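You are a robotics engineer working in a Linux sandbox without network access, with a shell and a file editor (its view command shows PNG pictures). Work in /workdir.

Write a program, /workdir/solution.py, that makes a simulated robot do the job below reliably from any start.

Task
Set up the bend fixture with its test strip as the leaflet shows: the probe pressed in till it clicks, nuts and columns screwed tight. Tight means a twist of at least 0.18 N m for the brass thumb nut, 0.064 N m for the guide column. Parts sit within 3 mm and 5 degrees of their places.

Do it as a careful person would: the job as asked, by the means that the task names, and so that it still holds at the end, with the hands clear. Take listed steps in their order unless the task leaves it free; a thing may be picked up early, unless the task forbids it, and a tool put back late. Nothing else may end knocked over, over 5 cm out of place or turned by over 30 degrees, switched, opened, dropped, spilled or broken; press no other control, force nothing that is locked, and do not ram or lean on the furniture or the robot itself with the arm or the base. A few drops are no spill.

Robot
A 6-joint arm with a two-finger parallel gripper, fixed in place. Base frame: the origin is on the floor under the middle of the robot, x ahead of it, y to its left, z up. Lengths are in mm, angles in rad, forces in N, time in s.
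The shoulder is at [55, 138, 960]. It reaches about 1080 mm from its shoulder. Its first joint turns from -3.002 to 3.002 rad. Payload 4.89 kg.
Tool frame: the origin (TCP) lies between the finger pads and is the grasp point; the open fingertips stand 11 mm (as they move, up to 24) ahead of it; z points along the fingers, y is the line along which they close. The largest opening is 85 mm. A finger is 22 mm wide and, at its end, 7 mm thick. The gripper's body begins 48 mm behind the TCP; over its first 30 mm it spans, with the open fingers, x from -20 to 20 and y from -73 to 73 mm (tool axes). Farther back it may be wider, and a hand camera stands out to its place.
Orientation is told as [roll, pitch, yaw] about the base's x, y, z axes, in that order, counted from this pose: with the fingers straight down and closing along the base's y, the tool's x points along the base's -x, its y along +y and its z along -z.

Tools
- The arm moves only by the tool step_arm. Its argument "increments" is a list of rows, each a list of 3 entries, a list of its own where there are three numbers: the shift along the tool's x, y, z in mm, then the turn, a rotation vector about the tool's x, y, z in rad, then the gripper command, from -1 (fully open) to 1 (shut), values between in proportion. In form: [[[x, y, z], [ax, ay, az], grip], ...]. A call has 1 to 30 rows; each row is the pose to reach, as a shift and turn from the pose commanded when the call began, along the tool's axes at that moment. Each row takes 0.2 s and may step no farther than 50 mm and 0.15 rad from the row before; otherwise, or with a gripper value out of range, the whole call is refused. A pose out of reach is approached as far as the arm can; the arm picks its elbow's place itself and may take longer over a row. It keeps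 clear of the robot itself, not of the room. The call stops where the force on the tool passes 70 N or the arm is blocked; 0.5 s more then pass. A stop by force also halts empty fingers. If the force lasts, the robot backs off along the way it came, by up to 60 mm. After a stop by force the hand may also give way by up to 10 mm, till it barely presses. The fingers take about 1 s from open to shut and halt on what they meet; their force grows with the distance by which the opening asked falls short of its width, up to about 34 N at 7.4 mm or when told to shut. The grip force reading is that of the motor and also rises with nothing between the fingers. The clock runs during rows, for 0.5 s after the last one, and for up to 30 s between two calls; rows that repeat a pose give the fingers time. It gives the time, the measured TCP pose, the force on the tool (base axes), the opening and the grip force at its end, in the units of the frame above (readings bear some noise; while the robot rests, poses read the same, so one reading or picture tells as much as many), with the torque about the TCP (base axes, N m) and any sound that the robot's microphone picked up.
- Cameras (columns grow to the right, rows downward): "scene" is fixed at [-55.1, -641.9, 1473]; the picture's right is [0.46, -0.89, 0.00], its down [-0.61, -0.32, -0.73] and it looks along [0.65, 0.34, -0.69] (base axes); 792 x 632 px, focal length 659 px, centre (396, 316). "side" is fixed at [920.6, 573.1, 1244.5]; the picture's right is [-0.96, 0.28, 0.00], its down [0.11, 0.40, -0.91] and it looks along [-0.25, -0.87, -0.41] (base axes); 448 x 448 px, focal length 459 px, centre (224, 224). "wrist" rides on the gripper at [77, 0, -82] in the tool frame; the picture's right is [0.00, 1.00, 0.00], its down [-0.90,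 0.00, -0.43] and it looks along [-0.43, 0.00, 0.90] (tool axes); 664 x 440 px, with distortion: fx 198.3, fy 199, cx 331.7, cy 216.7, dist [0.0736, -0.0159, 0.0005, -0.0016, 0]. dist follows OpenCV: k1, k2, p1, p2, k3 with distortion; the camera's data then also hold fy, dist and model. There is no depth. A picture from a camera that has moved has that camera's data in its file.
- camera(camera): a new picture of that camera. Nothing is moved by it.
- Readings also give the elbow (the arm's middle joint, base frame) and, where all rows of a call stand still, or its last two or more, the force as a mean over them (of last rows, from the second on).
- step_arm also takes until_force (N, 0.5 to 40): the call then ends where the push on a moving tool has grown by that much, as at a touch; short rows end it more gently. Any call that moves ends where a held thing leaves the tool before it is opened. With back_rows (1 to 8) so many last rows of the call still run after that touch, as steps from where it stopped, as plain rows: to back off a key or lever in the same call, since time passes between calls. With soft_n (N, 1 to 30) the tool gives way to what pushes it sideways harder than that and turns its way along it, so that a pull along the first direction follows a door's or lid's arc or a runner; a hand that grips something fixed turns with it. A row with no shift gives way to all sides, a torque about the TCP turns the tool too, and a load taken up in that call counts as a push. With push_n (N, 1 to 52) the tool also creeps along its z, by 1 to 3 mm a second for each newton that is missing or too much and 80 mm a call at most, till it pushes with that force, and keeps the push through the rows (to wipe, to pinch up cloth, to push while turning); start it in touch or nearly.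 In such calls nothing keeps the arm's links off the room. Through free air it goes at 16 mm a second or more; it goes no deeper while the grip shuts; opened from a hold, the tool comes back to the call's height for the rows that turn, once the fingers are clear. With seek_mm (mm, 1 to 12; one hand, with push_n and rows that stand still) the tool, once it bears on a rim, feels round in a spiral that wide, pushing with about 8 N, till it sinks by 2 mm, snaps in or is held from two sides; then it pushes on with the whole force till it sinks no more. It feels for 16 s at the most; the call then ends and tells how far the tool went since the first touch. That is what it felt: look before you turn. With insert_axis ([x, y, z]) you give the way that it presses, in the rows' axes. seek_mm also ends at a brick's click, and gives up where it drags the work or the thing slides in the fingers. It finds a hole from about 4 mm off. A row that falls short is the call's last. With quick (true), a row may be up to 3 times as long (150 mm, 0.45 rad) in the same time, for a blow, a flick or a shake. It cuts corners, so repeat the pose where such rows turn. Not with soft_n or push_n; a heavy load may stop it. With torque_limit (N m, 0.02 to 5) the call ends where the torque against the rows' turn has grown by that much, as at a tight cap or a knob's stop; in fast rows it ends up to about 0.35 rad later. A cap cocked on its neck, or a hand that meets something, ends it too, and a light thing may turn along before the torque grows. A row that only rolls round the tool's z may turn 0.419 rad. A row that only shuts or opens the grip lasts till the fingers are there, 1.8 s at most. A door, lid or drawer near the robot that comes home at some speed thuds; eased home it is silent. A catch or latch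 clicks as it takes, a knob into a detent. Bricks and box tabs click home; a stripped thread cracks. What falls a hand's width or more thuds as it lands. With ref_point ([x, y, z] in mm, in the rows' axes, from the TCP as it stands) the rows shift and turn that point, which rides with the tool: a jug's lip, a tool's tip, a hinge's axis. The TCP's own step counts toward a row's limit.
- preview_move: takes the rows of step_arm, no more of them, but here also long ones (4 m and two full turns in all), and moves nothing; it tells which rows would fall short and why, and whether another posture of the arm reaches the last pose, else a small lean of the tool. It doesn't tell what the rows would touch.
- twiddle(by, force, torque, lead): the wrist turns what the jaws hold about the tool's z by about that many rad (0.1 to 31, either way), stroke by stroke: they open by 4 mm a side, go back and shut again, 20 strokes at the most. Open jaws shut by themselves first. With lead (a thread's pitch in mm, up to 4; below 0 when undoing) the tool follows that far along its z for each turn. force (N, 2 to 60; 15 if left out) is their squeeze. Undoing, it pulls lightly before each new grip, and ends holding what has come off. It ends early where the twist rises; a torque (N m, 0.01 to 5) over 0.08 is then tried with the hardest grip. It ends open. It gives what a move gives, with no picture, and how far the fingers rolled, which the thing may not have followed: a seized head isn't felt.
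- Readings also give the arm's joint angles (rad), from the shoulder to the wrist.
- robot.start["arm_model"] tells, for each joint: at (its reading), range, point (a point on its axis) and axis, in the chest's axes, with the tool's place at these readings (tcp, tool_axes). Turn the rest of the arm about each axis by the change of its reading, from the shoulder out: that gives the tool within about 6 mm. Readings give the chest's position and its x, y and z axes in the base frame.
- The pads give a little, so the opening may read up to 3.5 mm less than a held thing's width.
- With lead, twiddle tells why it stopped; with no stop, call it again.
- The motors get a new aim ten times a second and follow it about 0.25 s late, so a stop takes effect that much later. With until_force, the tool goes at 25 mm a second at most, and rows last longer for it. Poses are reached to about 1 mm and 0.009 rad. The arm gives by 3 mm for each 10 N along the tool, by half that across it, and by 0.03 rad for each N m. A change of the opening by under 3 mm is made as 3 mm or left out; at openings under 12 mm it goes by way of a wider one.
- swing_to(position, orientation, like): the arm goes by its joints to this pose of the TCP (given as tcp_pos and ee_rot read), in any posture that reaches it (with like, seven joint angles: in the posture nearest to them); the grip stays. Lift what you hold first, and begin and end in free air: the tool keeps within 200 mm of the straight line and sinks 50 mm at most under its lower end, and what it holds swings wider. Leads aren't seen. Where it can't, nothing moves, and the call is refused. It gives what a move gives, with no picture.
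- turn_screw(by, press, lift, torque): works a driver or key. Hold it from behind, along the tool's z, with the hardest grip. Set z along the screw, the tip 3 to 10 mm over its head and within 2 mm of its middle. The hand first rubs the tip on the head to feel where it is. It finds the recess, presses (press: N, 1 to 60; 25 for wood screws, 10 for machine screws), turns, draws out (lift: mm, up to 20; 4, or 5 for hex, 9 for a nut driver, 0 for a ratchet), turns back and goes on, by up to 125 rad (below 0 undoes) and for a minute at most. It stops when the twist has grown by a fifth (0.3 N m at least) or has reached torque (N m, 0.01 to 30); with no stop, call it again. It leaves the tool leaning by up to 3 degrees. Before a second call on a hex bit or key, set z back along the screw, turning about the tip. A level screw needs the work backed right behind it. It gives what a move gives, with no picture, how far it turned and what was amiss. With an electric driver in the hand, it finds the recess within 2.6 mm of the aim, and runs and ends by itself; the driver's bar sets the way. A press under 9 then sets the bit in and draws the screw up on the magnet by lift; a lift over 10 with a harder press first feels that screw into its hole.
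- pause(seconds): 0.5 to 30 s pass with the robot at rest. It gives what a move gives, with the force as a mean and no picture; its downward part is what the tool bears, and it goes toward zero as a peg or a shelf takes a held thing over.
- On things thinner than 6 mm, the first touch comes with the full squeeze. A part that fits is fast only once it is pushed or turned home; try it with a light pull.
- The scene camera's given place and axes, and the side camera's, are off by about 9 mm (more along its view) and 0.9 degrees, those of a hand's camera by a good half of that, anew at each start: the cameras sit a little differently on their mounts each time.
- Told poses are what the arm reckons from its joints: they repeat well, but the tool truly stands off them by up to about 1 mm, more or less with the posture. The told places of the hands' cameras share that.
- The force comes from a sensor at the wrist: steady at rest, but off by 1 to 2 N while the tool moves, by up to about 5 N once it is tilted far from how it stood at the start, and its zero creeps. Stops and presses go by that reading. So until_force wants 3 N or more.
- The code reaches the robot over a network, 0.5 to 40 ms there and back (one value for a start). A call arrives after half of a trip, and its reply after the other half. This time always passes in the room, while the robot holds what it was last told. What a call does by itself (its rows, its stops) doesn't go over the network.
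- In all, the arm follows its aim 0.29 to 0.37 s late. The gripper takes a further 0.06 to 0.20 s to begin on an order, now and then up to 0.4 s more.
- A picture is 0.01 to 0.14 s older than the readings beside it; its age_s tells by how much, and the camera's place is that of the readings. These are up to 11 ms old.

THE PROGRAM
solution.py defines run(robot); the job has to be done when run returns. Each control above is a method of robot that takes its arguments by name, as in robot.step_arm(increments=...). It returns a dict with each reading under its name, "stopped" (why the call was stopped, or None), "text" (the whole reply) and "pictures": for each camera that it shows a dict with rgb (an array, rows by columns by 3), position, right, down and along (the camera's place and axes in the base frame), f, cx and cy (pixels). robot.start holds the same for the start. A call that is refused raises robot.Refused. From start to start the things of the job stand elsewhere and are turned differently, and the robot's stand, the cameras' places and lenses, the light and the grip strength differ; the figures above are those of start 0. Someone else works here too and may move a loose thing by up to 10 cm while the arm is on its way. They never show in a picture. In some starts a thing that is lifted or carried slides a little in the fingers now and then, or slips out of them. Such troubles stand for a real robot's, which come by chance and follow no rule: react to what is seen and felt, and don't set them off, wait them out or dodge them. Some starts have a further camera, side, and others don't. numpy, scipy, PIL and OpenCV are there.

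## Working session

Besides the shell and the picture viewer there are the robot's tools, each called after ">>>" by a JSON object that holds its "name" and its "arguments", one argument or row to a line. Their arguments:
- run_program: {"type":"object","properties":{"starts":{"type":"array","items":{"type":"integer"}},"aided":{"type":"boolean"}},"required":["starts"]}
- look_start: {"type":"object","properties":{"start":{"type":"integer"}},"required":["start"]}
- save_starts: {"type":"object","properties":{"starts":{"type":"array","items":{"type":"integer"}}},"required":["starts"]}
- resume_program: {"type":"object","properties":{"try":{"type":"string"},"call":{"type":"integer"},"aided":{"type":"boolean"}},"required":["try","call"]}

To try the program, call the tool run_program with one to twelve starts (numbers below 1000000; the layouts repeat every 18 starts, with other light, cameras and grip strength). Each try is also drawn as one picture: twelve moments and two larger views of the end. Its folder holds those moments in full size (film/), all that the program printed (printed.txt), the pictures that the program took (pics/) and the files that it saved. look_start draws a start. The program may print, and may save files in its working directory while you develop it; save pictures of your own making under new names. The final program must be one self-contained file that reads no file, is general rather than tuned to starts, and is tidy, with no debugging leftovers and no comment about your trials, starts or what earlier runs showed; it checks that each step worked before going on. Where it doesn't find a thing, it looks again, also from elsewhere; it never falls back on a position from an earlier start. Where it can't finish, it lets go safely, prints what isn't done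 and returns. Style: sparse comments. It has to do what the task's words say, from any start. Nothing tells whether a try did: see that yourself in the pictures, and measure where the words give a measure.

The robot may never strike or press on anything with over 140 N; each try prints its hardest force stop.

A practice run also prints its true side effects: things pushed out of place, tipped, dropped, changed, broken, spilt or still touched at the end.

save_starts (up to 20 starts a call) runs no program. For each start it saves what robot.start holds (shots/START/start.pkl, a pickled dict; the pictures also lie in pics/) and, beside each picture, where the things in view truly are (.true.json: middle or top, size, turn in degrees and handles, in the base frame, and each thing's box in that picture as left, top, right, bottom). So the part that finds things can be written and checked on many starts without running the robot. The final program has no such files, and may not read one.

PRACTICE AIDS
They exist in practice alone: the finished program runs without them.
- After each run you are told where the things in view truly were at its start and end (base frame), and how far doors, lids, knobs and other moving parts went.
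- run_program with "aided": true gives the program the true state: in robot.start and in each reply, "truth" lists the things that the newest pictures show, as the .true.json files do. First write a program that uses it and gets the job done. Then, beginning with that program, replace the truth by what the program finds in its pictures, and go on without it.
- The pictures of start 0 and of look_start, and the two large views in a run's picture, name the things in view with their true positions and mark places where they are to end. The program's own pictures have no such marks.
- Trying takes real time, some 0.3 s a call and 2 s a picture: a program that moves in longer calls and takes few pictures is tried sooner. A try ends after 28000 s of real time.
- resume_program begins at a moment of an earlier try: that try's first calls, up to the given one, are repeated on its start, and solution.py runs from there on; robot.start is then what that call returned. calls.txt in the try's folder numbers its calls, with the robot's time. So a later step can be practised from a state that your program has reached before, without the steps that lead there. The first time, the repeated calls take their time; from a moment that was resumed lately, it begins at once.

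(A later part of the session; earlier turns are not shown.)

View /workdir/tmp/m0.png

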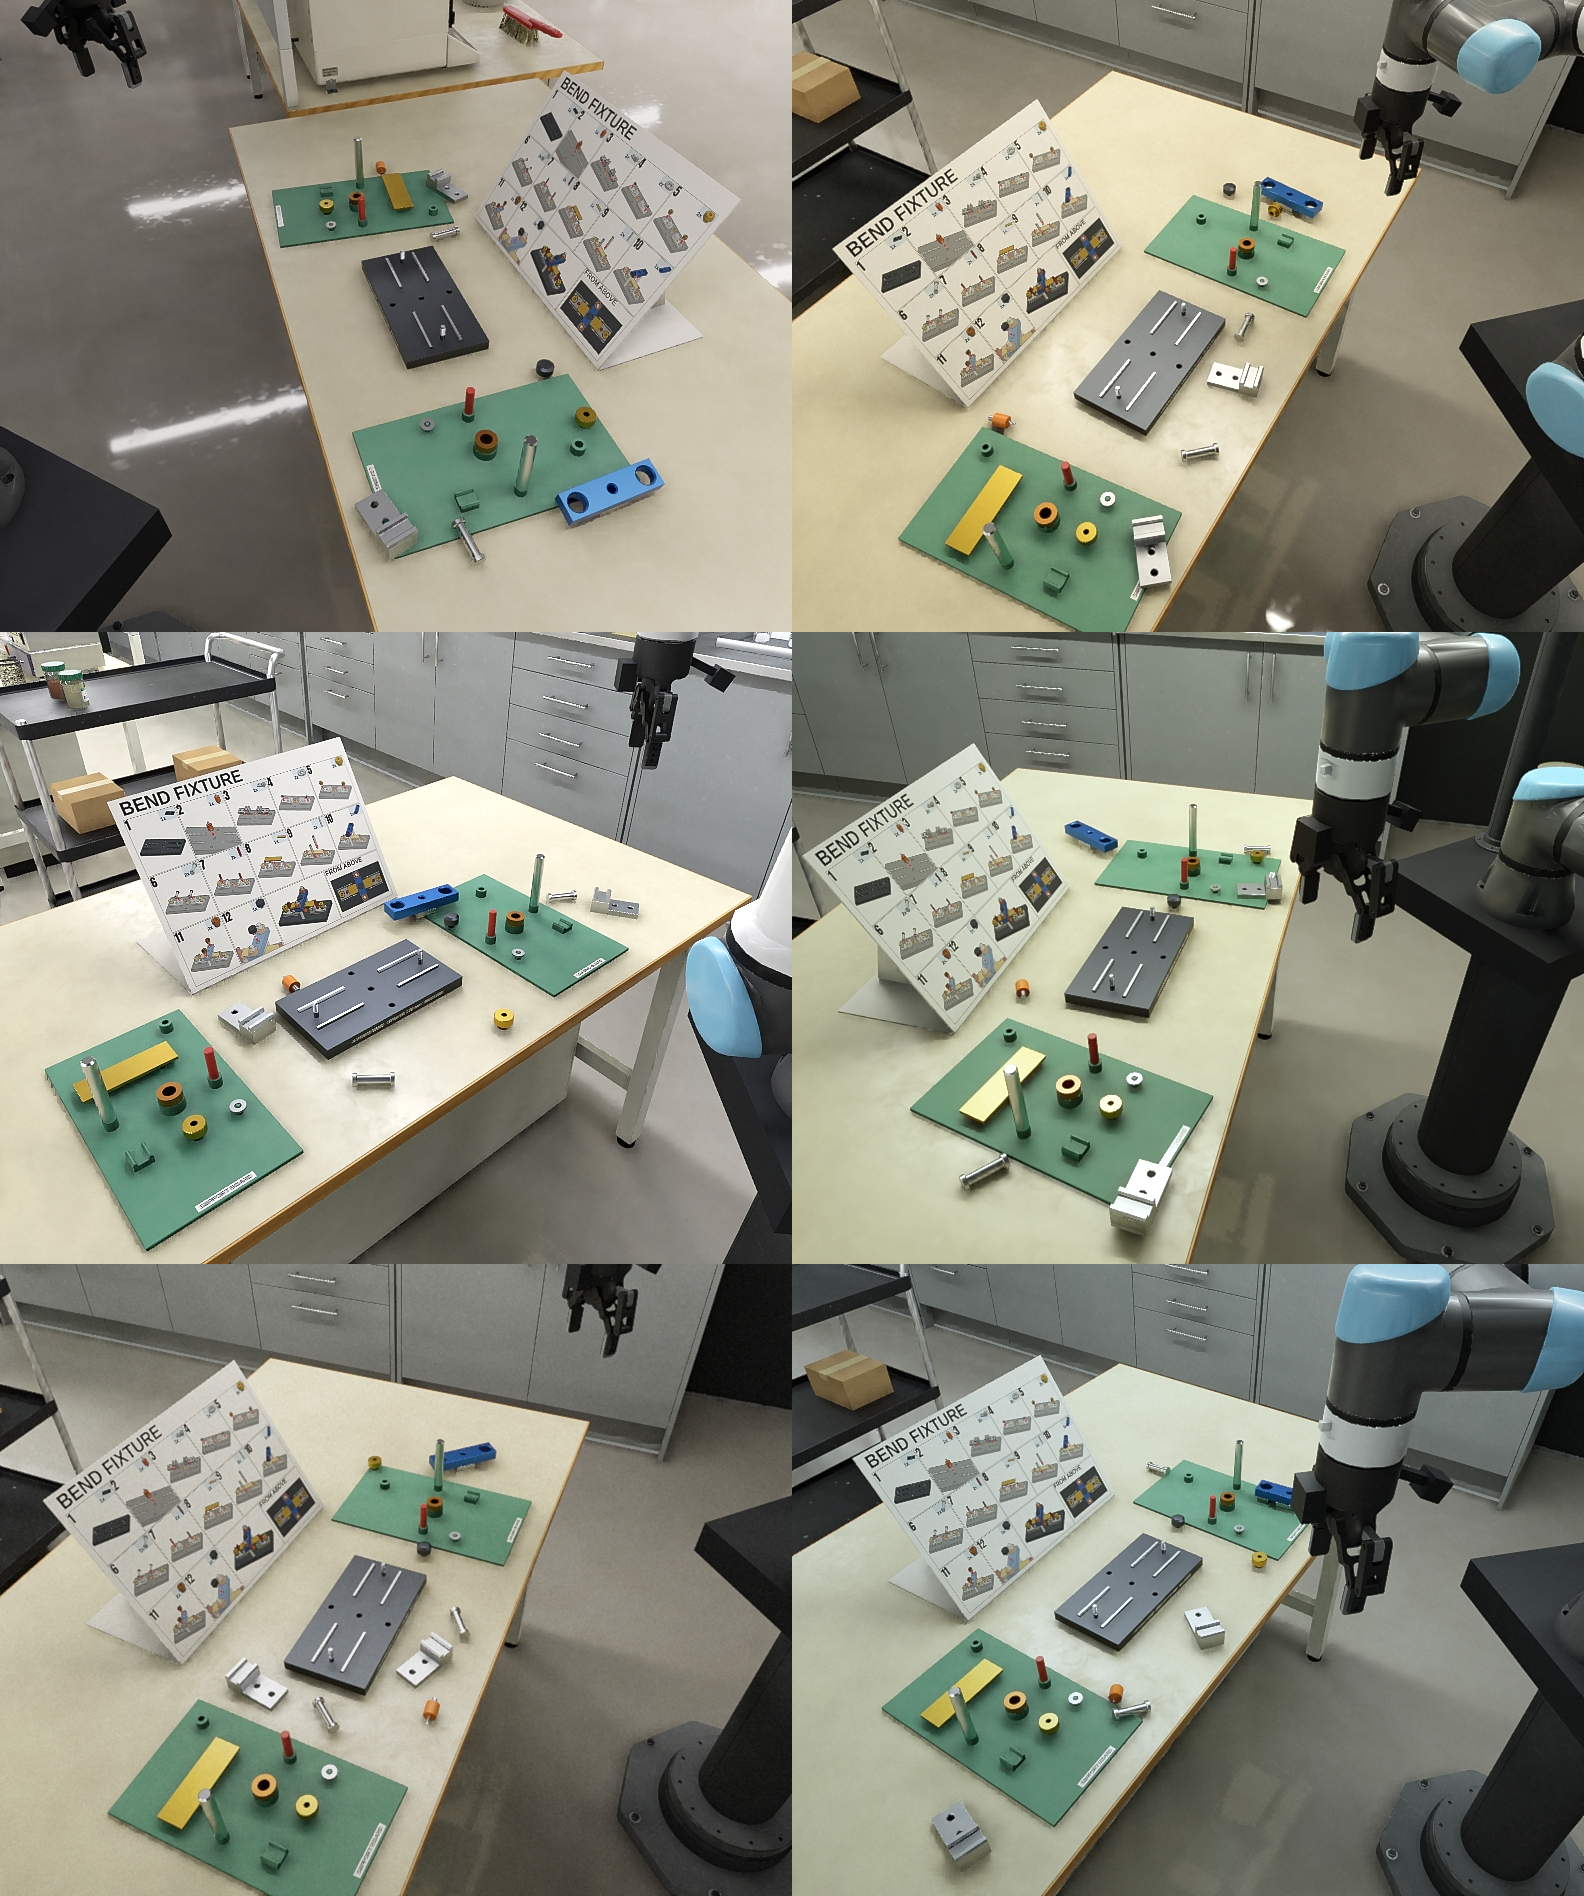

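View /workdir/tmp/m1.png

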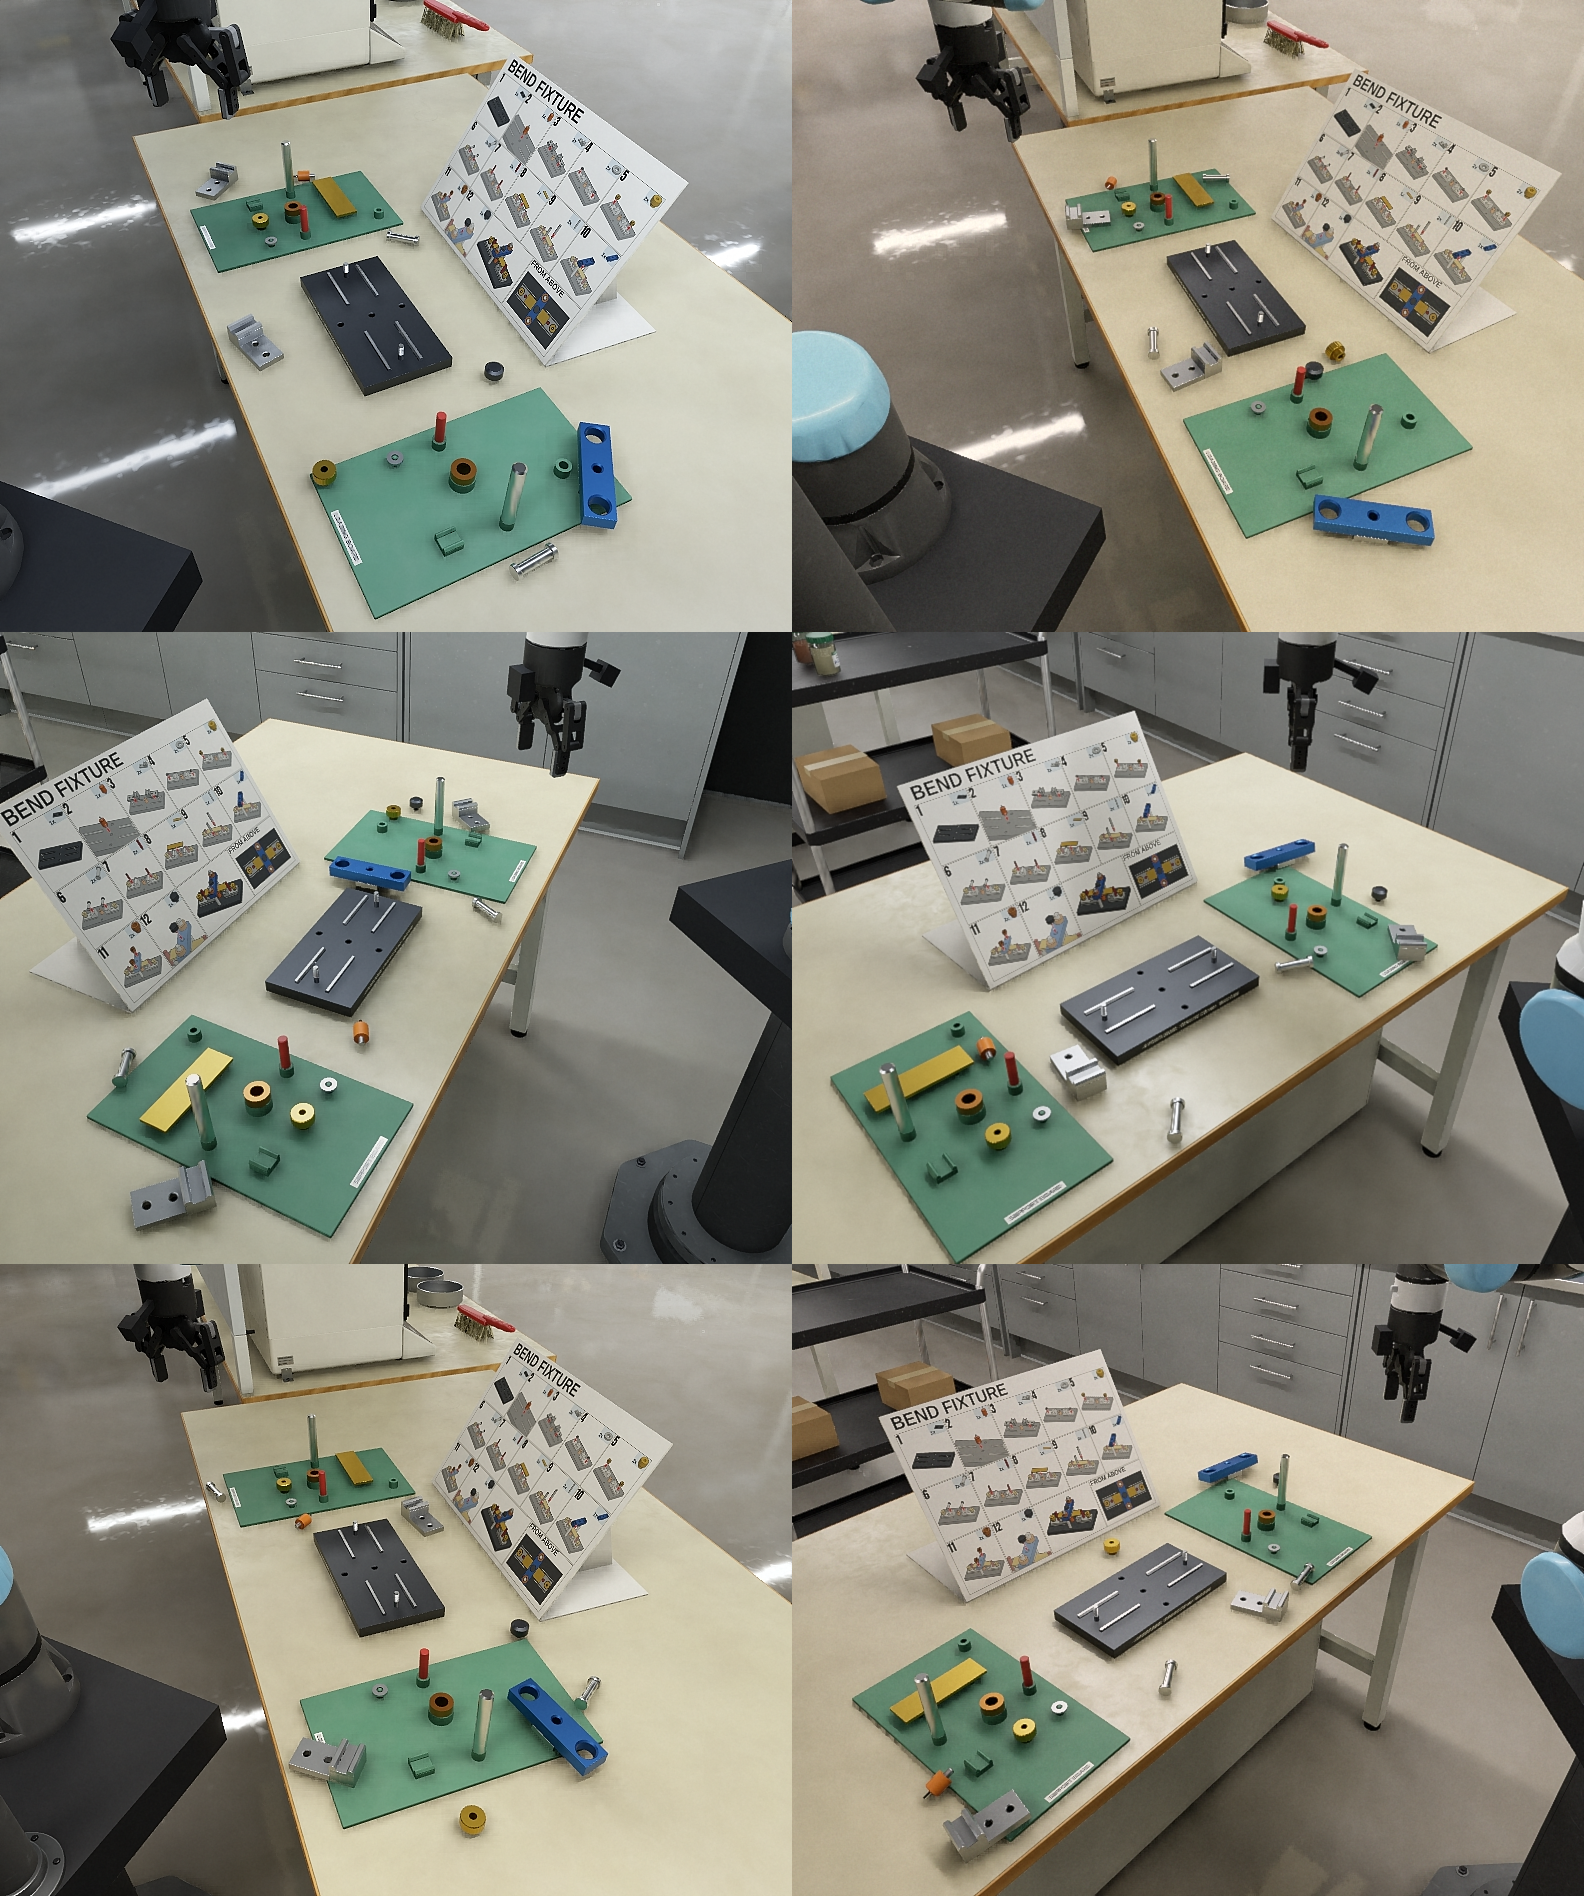

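View /workdir/tmp/m2.png

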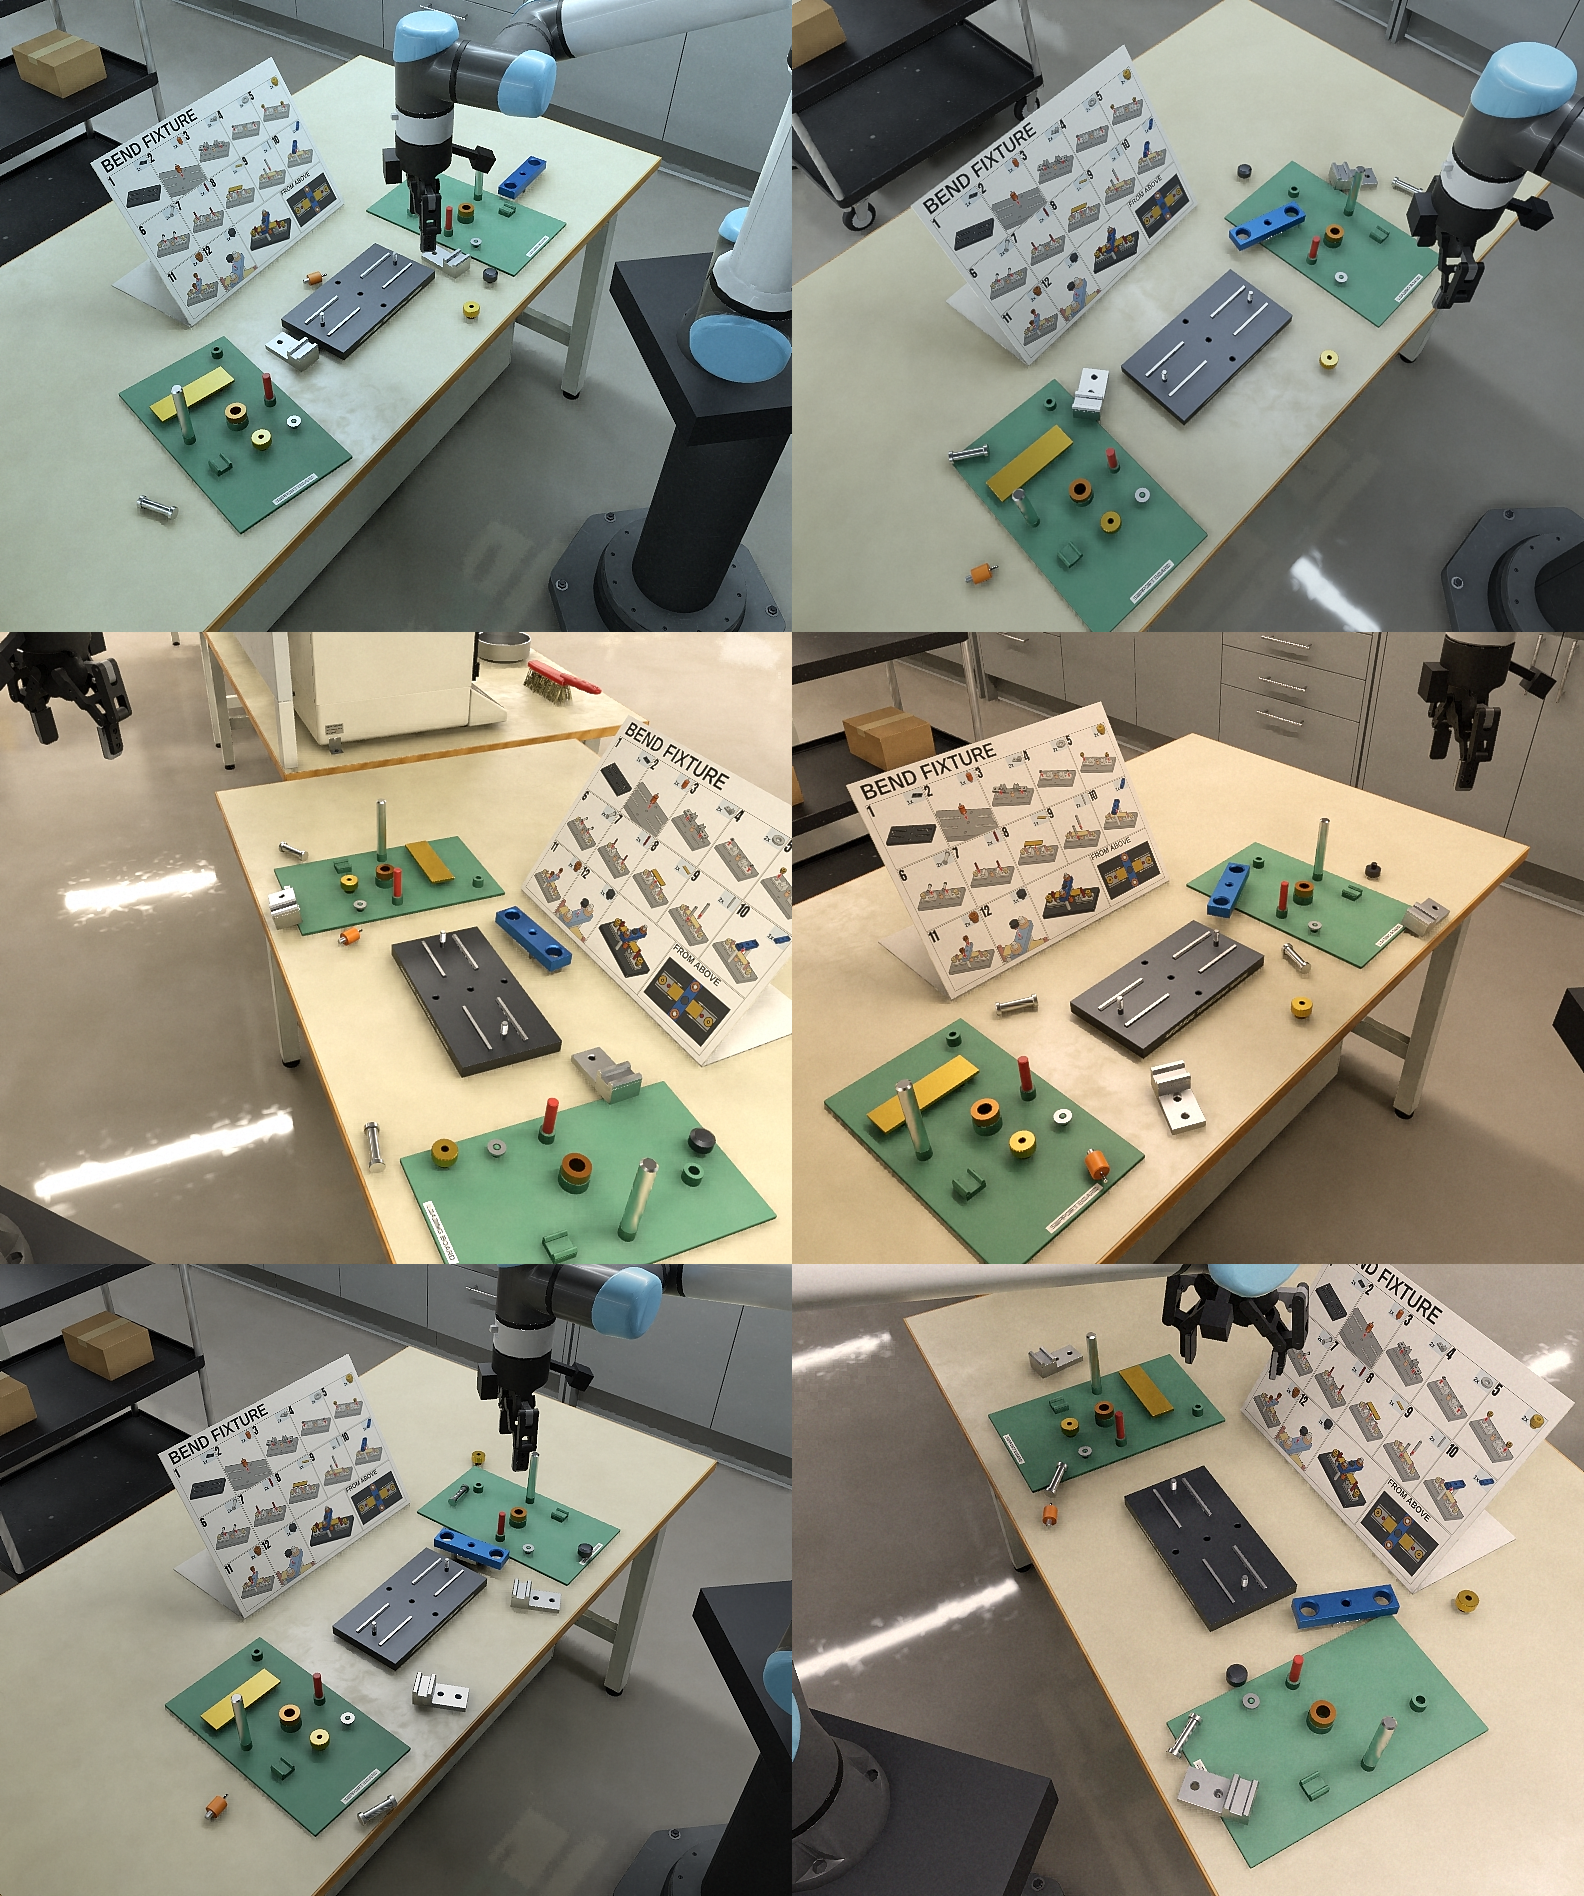

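```bash
cd /workdir; cat > tmp/truth.py <<'E'
import json,glob,numpy as np
def truth(s):
    T=[]
    for f in sorted(glob.glob(f'/workdir/shots/{s}/pics/*.true.json')):
        for t in json.load(open(f))['things']:
            if not any(u['name']==t['name'] and u.get('centre')==t.get('centre') for u in T): T.append(t)
    return T
E
python3 -c "
import sys; sys.path.insert(0,'tmp')
from truth import *
import collections
D=collections.defaultdict(list)
for s in range(18):
    T=truth(s)
    b=[t for t in T if 'bed' in t['name']][0]
    a=np.radians(b['yaw']);R=np.array([[np.cos(a),np.sin(a)],[-np.sin(a),np.cos(a)]])
    print(s,b['centre'],b['yaw'],len(T))
    for t in T:
        p=R@(np.array(t['centre'][:2])-b['centre'][:2])
        D[t['name']].append(f\"{s}:({p[0]:.0f},{p[1]:.0f},{t['centre'][2]-b['foot_top_z'][0]:.0f} y{(t['yaw']-b['yaw']+180)%360-180:.0f} t{t['tilt']})\")
for k,v in D.items():
    if 'bed' not in k: print(k,' '.join(v))
"
```

```text
0 [661.0, -315.0, 763.0] -135.0 16
1 [661.0, -314.0, 763.0] -135.0 16
2 [626.0, -209.0, 763.0] -135.0 16
3 [661.0, -244.0, 763.0] -135.0 16
4 [767.0, -279.0, 763.0] -135.0 16
5 [732.0, -315.0, 763.0] -135.0 16
6 [590.0, -244.0, 763.0] -135.0 16
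7 [626.0, -208.0, 763.0] -135.0 16
8 [661.0, -314.0, 763.0] -135.0 16
9 [626.0, -208.0, 763.0] -135.0 16
10 [520.0, -244.0, 763.0] -135.0 16
11 [697.0, -279.0, 763.0] -135.0 16
12 [591.0, -244.0, 763.0] -135.0 16
13 [767.0, -279.0, 763.0] -135.0 16
14 [661.0, -244.0, 763.0] -135.0 16
15 [661.0, -314.0, 763.0] -135.0 16
16 [626.0, -279.0, 763.0] -135.0 16
17 [555.0, -279.0, 763.0] -135.0 16
support block 0:(-297,161,19 y25 t7) 0:(356,-173,21 y-165 t0) 1:(-272,-169,21 y-140 t0) 1:(32,-132,15 y103 t0) 2:(-172,69,15 y99 t0) 2:(488,-85,15 y-58 t0) 3:(-412,-153,21 y-3 t0) 3:(255,-155,21 y104 t0) 4:(-173,83,15 y-99 t0) 4:(-40,-124,15 y158 t0) 5:(-471,-88,15 y73 t0) 5:(-9,-152,15 y52 t0) 6:(-460,-110,15 y-48 t0) 6:(-23,-170,15 y15 t0) 7:(-301,-155,21 y77 t0) 7:(132,-128,15 y-83 t0) 8:(-448,-22,18 y135 t10) 8:(437,-35,18 y-134 t5) 9:(-170,-44,15 y81 t0) 9:(362,-143,21 y47 t0) 10:(-119,130,15 y9 t0) 10:(317,-168,21 y-129 t0) 11:(-408,-168,20 y-9 t7) 11:(107,-146,15 y109 t0) 12:(-161,11,15 y87 t0) 12:(171,-57,15 y83 t0) 13:(-184,68,19 y38 t5) 13:(437,44,18 y-38 t4) 14:(-276,-186,19 y175 t11) 14:(180,92,18 y-178 t5) 15:(-151,-144,15 y-120 t0) 15:(381,-189,19 y-2 t12) 16:(-122,-153,15 y-62 t0) 16:(144,-153,15 y-63 t0) 17:(-473,-25,15 y99 t0) 17:(317,-167,21 y-138 t0)
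thick washer 0:(-250,-89,15 y-6 t0) 0:(239,-76,15 y0 t0) 1:(-240,-78,15 y6 t0) 1:(238,-78,15 y1 t0) 2:(-262,-72,15 y0 t0) 2:(239,-76,15 y0 t0) 3:(-255,-90,15 y-11 t0) 3:(238,-76,15 y0 t0) 4:(-259,-76,15 y-2 t0) 4:(240,-76,15 y0 t0) 5:(-239,-76,15 y0 t0) 5:(239,-76,15 y0 t0) 6:(-240,-76,15 y0 t0) 6:(238,-76,15 y0 t0) 7:(-238,-76,15 y0 t0) 7:(240,-76,15 y0 t0) 8:(-250,-99,15 y-3 t0) 8:(239,-75,15 y0 t0) 9:(-245,-82,15 y1 t0) 9:(242,-78,15 y0 t0) 10:(-239,-76,15 y0 t0) 10:(239,-76,15 y0 t0) 11:(-245,-92,15 y2 t0) 11:(239,-76,15 y0 t0) 12:(-274,-95,15 y-12 t0) 12:(239,-76,15 y0 t0) 13:(-243,-99,15 y-2 t0) 13:(238,-76,15 y0 t0) 14:(-239,-76,15 y0 t0) 14:(239,-76,15 y0 t0) 15:(-259,-69,15 y0 t0) 15:(239,-75,15 y0 t0) 16:(-249,-76,15 y-3 t0) 16:(239,-76,15 y0 t0) 17:(-238,-76,15 y0 t0) 17:(240,-76,15 y0 t0)
support roller 0:(-163,104,9 y6 t0) 0:(411,-87,12 y-83 t7) 1:(-111,-149,9 y-136 t0) 1:(133,-98,9 y-84 t0) 2:(-105,-139,9 y52 t0) 2:(440,-3,9 y-118 t0) 3:(-428,29,9 y-128 t0) 3:(424,-120,9 y-168 t0) 4:(-179,-29,9 y-39 t0) 4:(54,-148,9 y-54 t0) 5:(-210,-155,12 y-133 t126) 5:(331,174,12 y-4 t7) 6:(-164,132,9 y138 t0) 6:(417,4,9 y-176 t0) 7:(-344,131,15 y158 t0) 7:(61,-160,9 y-109 t0) 8:(-324,144,12 y-61 t7) 8:(173,-155,9 y-31 t0) 9:(-129,-185,9 y-44 t0) 9:(189,-73,12 y61 t7) 10:(-331,-198,9 y105 t0) 10:(332,175,12 y35 t8) 11:(-105,-153,9 y-57 t0) 11:(208,-157,12 y98 t7) 12:(-490,-45,9 y-165 t0) 12:(267,66,15 y-104 t0) 13:(-369,122,15 y55 t0) 13:(486,-40,9 y-172 t138) 14:(-437,-132,9 y-58 t0) 14:(190,-196,9 y78 t0) 15:(-167,124,9 y-118 t0) 15:(161,-95,9 y156 t0) 16:(-337,-206,9 y-107 t127) 16:(290,115,15 y97 t0) 17:(-209,-136,12 y-135 t7) 17:(240,-166,13 y29 t9)
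stop pin 0:(-245,-30,38 y-6 t0) 0:(238,-16,38 y0 t0) 1:(-246,-18,38 y6 t0) 1:(237,-18,38 y1 t0) 2:(-262,-13,38 y0 t0) 2:(239,-17,38 y0 t0) 3:(-244,-30,38 y-11 t0) 3:(238,-16,38 y0 t0) 4:(-257,-16,38 y-2 t0) 4:(239,-16,38 y0 t0) 5:(-240,-16,38 y0 t0) 5:(238,-16,38 y0 t0) 6:(-239,-16,38 y0 t0) 6:(239,-16,38 y0 t0) 7:(-238,-16,38 y0 t0) 7:(239,-16,38 y0 t0) 8:(-247,-39,38 y-3 t0) 8:(239,-16,38 y0 t0) 9:(-245,-22,38 y1 t0) 9:(242,-17,38 y0 t0) 10:(-239,-17,38 y0 t0) 10:(239,-16,38 y0 t0) 11:(-247,-32,38 y2 t0) 11:(240,-16,38 y0 t0) 12:(-262,-37,38 y-12 t0) 12:(239,-17,38 y0 t0) 13:(-240,-40,38 y-2 t0) 13:(239,-16,38 y0 t0) 14:(-239,-16,38 y0 t0) 14:(239,-16,38 y0 t0) 15:(-258,-9,38 y0 t0) 15:(239,-16,38 y0 t0) 16:(-245,-17,38 y-3 t0) 16:(239,-16,38 y0 t0) 17:(-239,-16,38 y0 t0) 17:(239,-16,38 y0 t0)
bronze bush 0:(-302,-25,20 y-6 t0) 0:(296,-16,20 y0 t0) 1:(-304,-24,20 y6 t0) 1:(296,-17,20 y1 t0) 2:(-320,-13,20 y0 t0) 2:(297,-17,20 y0 t0) 3:(-301,-20,20 y-11 t0) 3:(296,-16,20 y0 t0) 4:(-315,-13,20 y-2 t0) 4:(297,-16,20 y0 t0) 5:(-298,-16,20 y0 t0) 5:(296,-16,20 y0 t0) 6:(-297,-16,20 y0 t0) 6:(297,-16,20 y0 t0) 7:(-296,-16,20 y0 t0) 7:(297,-16,20 y0 t0) 8:(-305,-36,20 y-3 t0) 8:(297,-16,20 y0 t0) 9:(-303,-23,20 y1 t0) 9:(300,-17,20 y0 t0) 10:(-297,-17,20 y0 t0) 10:(297,-16,20 y0 t0) 11:(-305,-33,20 y2 t0) 11:(298,-16,20 y0 t0) 12:(-318,-25,20 y-12 t0) 12:(298,-16,20 y0 t0) 13:(-298,-37,20 y-2 t0) 13:(297,-16,20 y0 t0) 14:(-297,-16,20 y0 t0) 14:(297,-16,20 y0 t0) 15:(-316,-9,20 y0 t0) 15:(297,-16,20 y0 t0) 16:(-303,-13,20 y-3 t0) 16:(297,-16,20 y0 t0) 17:(-297,-16,20 y0 t0) 17:(297,-16,20 y0 t0)
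brass test strip 0:(-317,62,16 y-6 t0) 1:(-336,57,16 y6 t0) 2:(-343,71,16 y0 t0) 3:(-308,67,16 y-11 t0) 4:(-334,71,16 y-2 t0) 5:(-320,67,16 y0 t0) 6:(-320,69,16 y0 t0) 7:(-320,68,16 y0 t0) 8:(-322,49,16 y-3 t0) 9:(-327,61,16 y1 t0) 10:(-320,67,16 y0 t0) 11:(-331,49,16 y2 t0) 12:(-324,62,16 y-12 t0) 13:(-318,48,16 y-2 t0) 14:(-320,69,16 y0 t0) 15:(-339,75,16 y0 t0) 16:(-321,72,16 y-3 t0) 17:(-320,68,16 y0 t0)
loading head 0:(409,99,18 y-176 t12) 1:(469,-25,15 y-8 t0) 2:(214,127,21 y80 t0) 3:(364,223,15 y151 t0) 4:(466,-13,15 y43 t0) 5:(371,-115,21 y-173 t1) 6:(363,124,21 y-125 t0) 7:(444,-37,15 y-32 t0) 8:(176,49,15 y-177 t0) 9:(396,154,18 y81 t12) 10:(372,99,22 y103 t3) 11:(403,158,18 y83 t12) 12:(463,-40,15 y92 t0) 13:(232,78,21 y73 t0) 14:(-73,128,15 y-81 t0) 15:(218,73,21 y114 t0) 16:(170,-0,15 y-171 t0) 17:(184,100,15 y162 t0)
load pad 0:(198,122,12 y-67 t0) 1:(438,93,12 y-81 t0) 2:(220,59,18 y160 t0) 3:(176,-15,12 y-83 t0) 4:(188,-37,12 y34 t0) 5:(196,35,12 y-117 t0) 6:(167,107,12 y16 t0) 7:(213,26,18 y-166 t0) 8:(444,79,12 y-91 t0) 9:(440,-33,12 y18 t0) 10:(197,150,12 y114 t0) 11:(447,64,12 y170 t0) 12:(175,-147,12 y-64 t0) 13:(310,195,12 y-5 t0) 14:(307,130,18 y161 t0) 15:(445,-57,12 y0 t180) 16:(290,-161,18 y-19 t0) 17:(202,-73,12 y78 t0)
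deflection probe 0:(-420,59,10 y170 t90) 1:(-215,133,10 y15 t90) 2:(-78,99,10 y-93 t90) 3:(-120,138,10 y-149 t90) 4:(-118,-163,10 y6 t90) 5:(-199,-119,13 y-21 t73) 6:(-419,45,10 y70 t90) 7:(-416,-74,10 y145 t90) 8:(-151,-93,10 y-152 t90) 9:(-240,57,16 y-149 t90) 10:(-180,-69,10 y-52 t90) 11:(-416,-79,13 y-178 t113) 12:(-6,96,10 y154 t90) 13:(-457,-21,10 y157 t90) 14:(-175,-110,10 y-67 t90) 15:(-279,-146,16 y109 t90) 16:(-467,-34,10 y-173 t90) 17:(-151,-170,10 y-27 t90)
brass thumb nut 0:(-306,-84,16 y-6 t0) 1:(-296,-84,16 y6 t0) 2:(-317,-73,16 y0 t0) 3:(-310,-78,16 y-11 t0) 4:(-315,-74,16 y-2 t0) 5:(-296,-76,16 y0 t0) 6:(-295,-76,16 y0 t0) 7:(-295,-76,16 y0 t0) 8:(-306,-95,16 y-3 t0) 9:(-301,-83,16 y1 t0) 10:(-296,-76,16 y0 t0) 11:(-301,-93,16 y2 t0) 12:(-329,-84,16 y-12 t0) 13:(-299,-97,16 y-2 t0) 14:(-295,-76,16 y0 t0) 15:(-315,-69,16 y0 t0) 16:(-304,-74,16 y-3 t0) 17:(-295,-76,16 y0 t0)
```

```bash
cd /workdir; cat > tmp/u.py <<'E'
import pickle,numpy as np,json,cv2
from PIL import Image
def start(s): return pickle.load(open(f'/workdir/shots/{s}/start.pkl','rb'))
def ray(c,u,v):
    if c.get('dist') is not None:
        K=np.array([[c['f'],0,c['cx']],[0,c['fy'],c['cy']],[0,0,1]])
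        x,y=cv2.undistortPointsIter(np.array([[[u,v]]],float),K,np.array(c['dist'],float),None,None,(3,50,1e-9))[0,0]
    else: x,y=(u-c['cx'])/c['f'],(v-c['cy'])/c['f']
    d=x*np.array(c['right'])+y*np.array(c['down'])+np.array(c['along'])
    return np.array(c['position'],float),d/np.linalg.norm(d)
def onz(c,u,v,z):
    o,d=ray(c,u,v); return o+d*(z-o[2])/d[2]
def tri(rs):
    A=sum(np.eye(3)-np.outer(d,d) for o,d in rs); b=sum((np.eye(3)-np.outer(d,d))@o for o,d in rs)
    return np.linalg.solve(A,b)
E
python3 -c "
import sys; sys.path.insert(0,'tmp')
from u import *
def tobed(p,b):
    a=np.radians(-135);R=np.array([[np.cos(a),np.sin(a),0],[-np.sin(a),np.cos(a),0],[0,0,1]])
    return R@(p-np.array([b[0],b[1],740.])) if b is not None else R@p
c0=start(0)['pictures']['scene']; c2=start(2)['pictures']['scene']
for n,p0,p2 in [('TL',(565,71),(108,170)),('TR',(740,199),(342,106)),('BL',(475,220),(191,361)),('BR',(598,369),(400,265))]:
    o0,d0=ray(c0,*p0);o2,d2=ray(c2,*p2)
    print(n,tri([(tobed(o0,(661,-315)),tobed(d0,None)),(tobed(o2,(626,-209)),tobed(d2,None))]).round())
im=Image.open('shots/15/pics/000_scene.png').crop((40,60,400,380)).resize((1440,1280),Image.LANCZOS); im.save('tmp/a.png')
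"
```

```text
TL [-210.  323.  280.]
TR [213. 333. 289.]
BL [-199.  180.   14.]
BR [223. 189.  31.]
```

View /workdir/tmp/a.png

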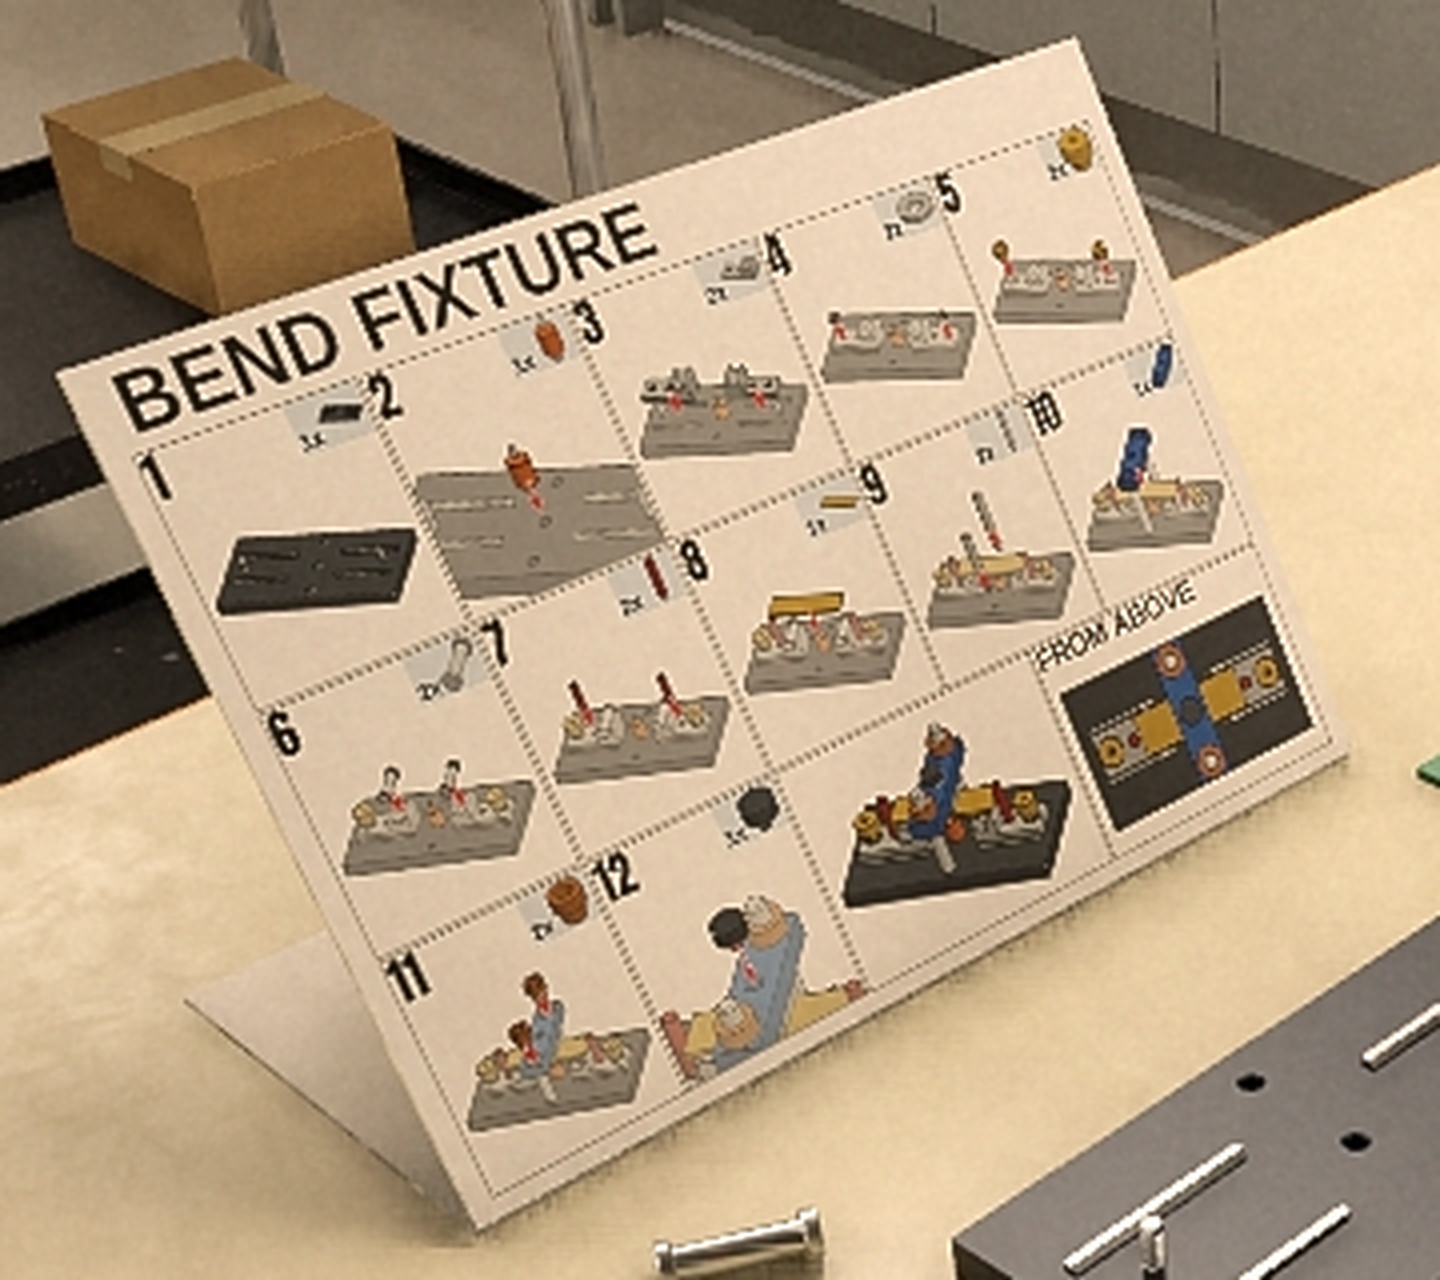

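```bash
cd /workdir; mkdir -p src; cat > src/x0.py <<'E'
import numpy as np, cv2, pickle, time
from scipy.spatial.transform import Rotation as Rot
R0=np.diag([-1.,1,-1])
def rv(v): return Rot.from_rotvec(v).as_matrix()
def Rz(a): return rv([0,0,a])
class Arm:
    def __init__(s,robot):
        s.r=robot; s.last=robot.start; s.sync(); s.g=1-2*min(85,s.last['grip_width'])/85; s.log=[]
    def meas(s):
        return np.array(s.last['tcp_pos'],float),Rot.from_euler('xyz',s.last['ee_rot']).as_matrix()@R0
    def sync(s): s.p,s.R=s.meas()
    def rows(s,wps,step=45,turn=0.14):
        out=[];p,R=s.p,s.R
        for q,Q in wps:
            w=Rot.from_matrix(R.T@Q).as_rotvec()
            n=max(1,int(np.ceil(max(np.linalg.norm(q-p)/step,np.linalg.norm(w)/turn))))
            for i in range(1,n+1): out.append((p+(q-p)*i/n,R@rv(w*i/n)))
            p,R=q,Q
        return out
    def go(s,p=None,R=None,g=None,step=45,hold=0,show=False,**kw):
        p=s.p if p is None else np.array(p,float); R=s.R if R is None else R
        if g is not None: s.g=g
        P=s.rows([(p,R)],step)+[(p,R)]*hold
        while P:
            c,P=P[:30],P[30:]
            inc=[[list(map(float,s.R.T@(q-s.p))),list(map(float,Rot.from_matrix(s.R.T@Q).as_rotvec())),float(s.g)] for q,Q in c]
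            s.last=s.r.step_arm(increments=inc,**kw)
            s.p,s.R=c[-1]
            if show or s.last['stopped']: print('CMD',s.p.round(1),kw,'\n',s.last['text'],list(s.last.get('pictures',{})))
            if s.last['stopped']: s.sync(); break
        return s.last
    def pic(s,tag='',cam='wrist'):
        r=s.r.camera(camera=cam)
        c=dict(r['pictures'][cam]); c['tag']=tag; c['cam']=cam
        c['read']={k:v for k,v in s.last.items() if k!='pictures'}; c['read2']={k:v for k,v in r.items() if k!='pictures'}; c['cmd']=(s.p.copy(),s.R.copy())
        s.log.append(c); return c
    def save(s): pickle.dump(s.log,open('log.pkl','wb'))
def W(w): return 1-2*w/85
E
cat src/x0.py > solution.py; cat >> solution.py <<'E'
def run(robot):
    A=Arm(robot)
    T=robot.start['truth']; print(T)
    b=[t for t in T if 'bed' in t['name']][0]
    B=Rz(np.radians(b['yaw'])); o=np.array(b['centre'][:2]+[740.])
    TL=np.array([-210,323,280.]);BL=np.array([-210,182,15.]); ex=np.array([1.,0,0]); dn=(BL-TL)/np.linalg.norm(BL-TL); n=np.cross(ex,dn)
    if n[1]<0:n=-n
    print(n)
    Rd=B@np.array([[0,1,0],[1,0,0],[0,0,-1.]]).T
    t0=time.time()
    A.go(o+B@[0,0,300],Rd,show=True,hold=2); print(time.time()-t0)
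    c=A.pic('top'); print(c['read2'],time.time()-t0)
    Rl=B@np.array([-dn,np.cross(n,-dn),n]).T
    A.go(o+B@[0,100,300],Rl,show=True,hold=2)
    for j in range(3):
        for i in (range(5) if j!=1 else range(4,-1,-1)):
            cell=TL+ex*(10+80*(i+.5))+dn*(32+86*(j+.5))
            p=cell-n*30+dn*(50 if j<2 else -5)
            if j==2: p=cell-n*40+dn*20; Rl2=Rl@rv([0,-0.45,0])
            else: Rl2=Rl
            A.go(o+B@p,Rl2,hold=2); print(A.last['tcp_pos'],A.p.round(1),A.last['joint angles'])
            A.pic(f'L{j}{i}')
    A.go(o+B@[0,50,300],Rd,show=True,hold=2)
    A.save()
E
```

```text
(no output)
```

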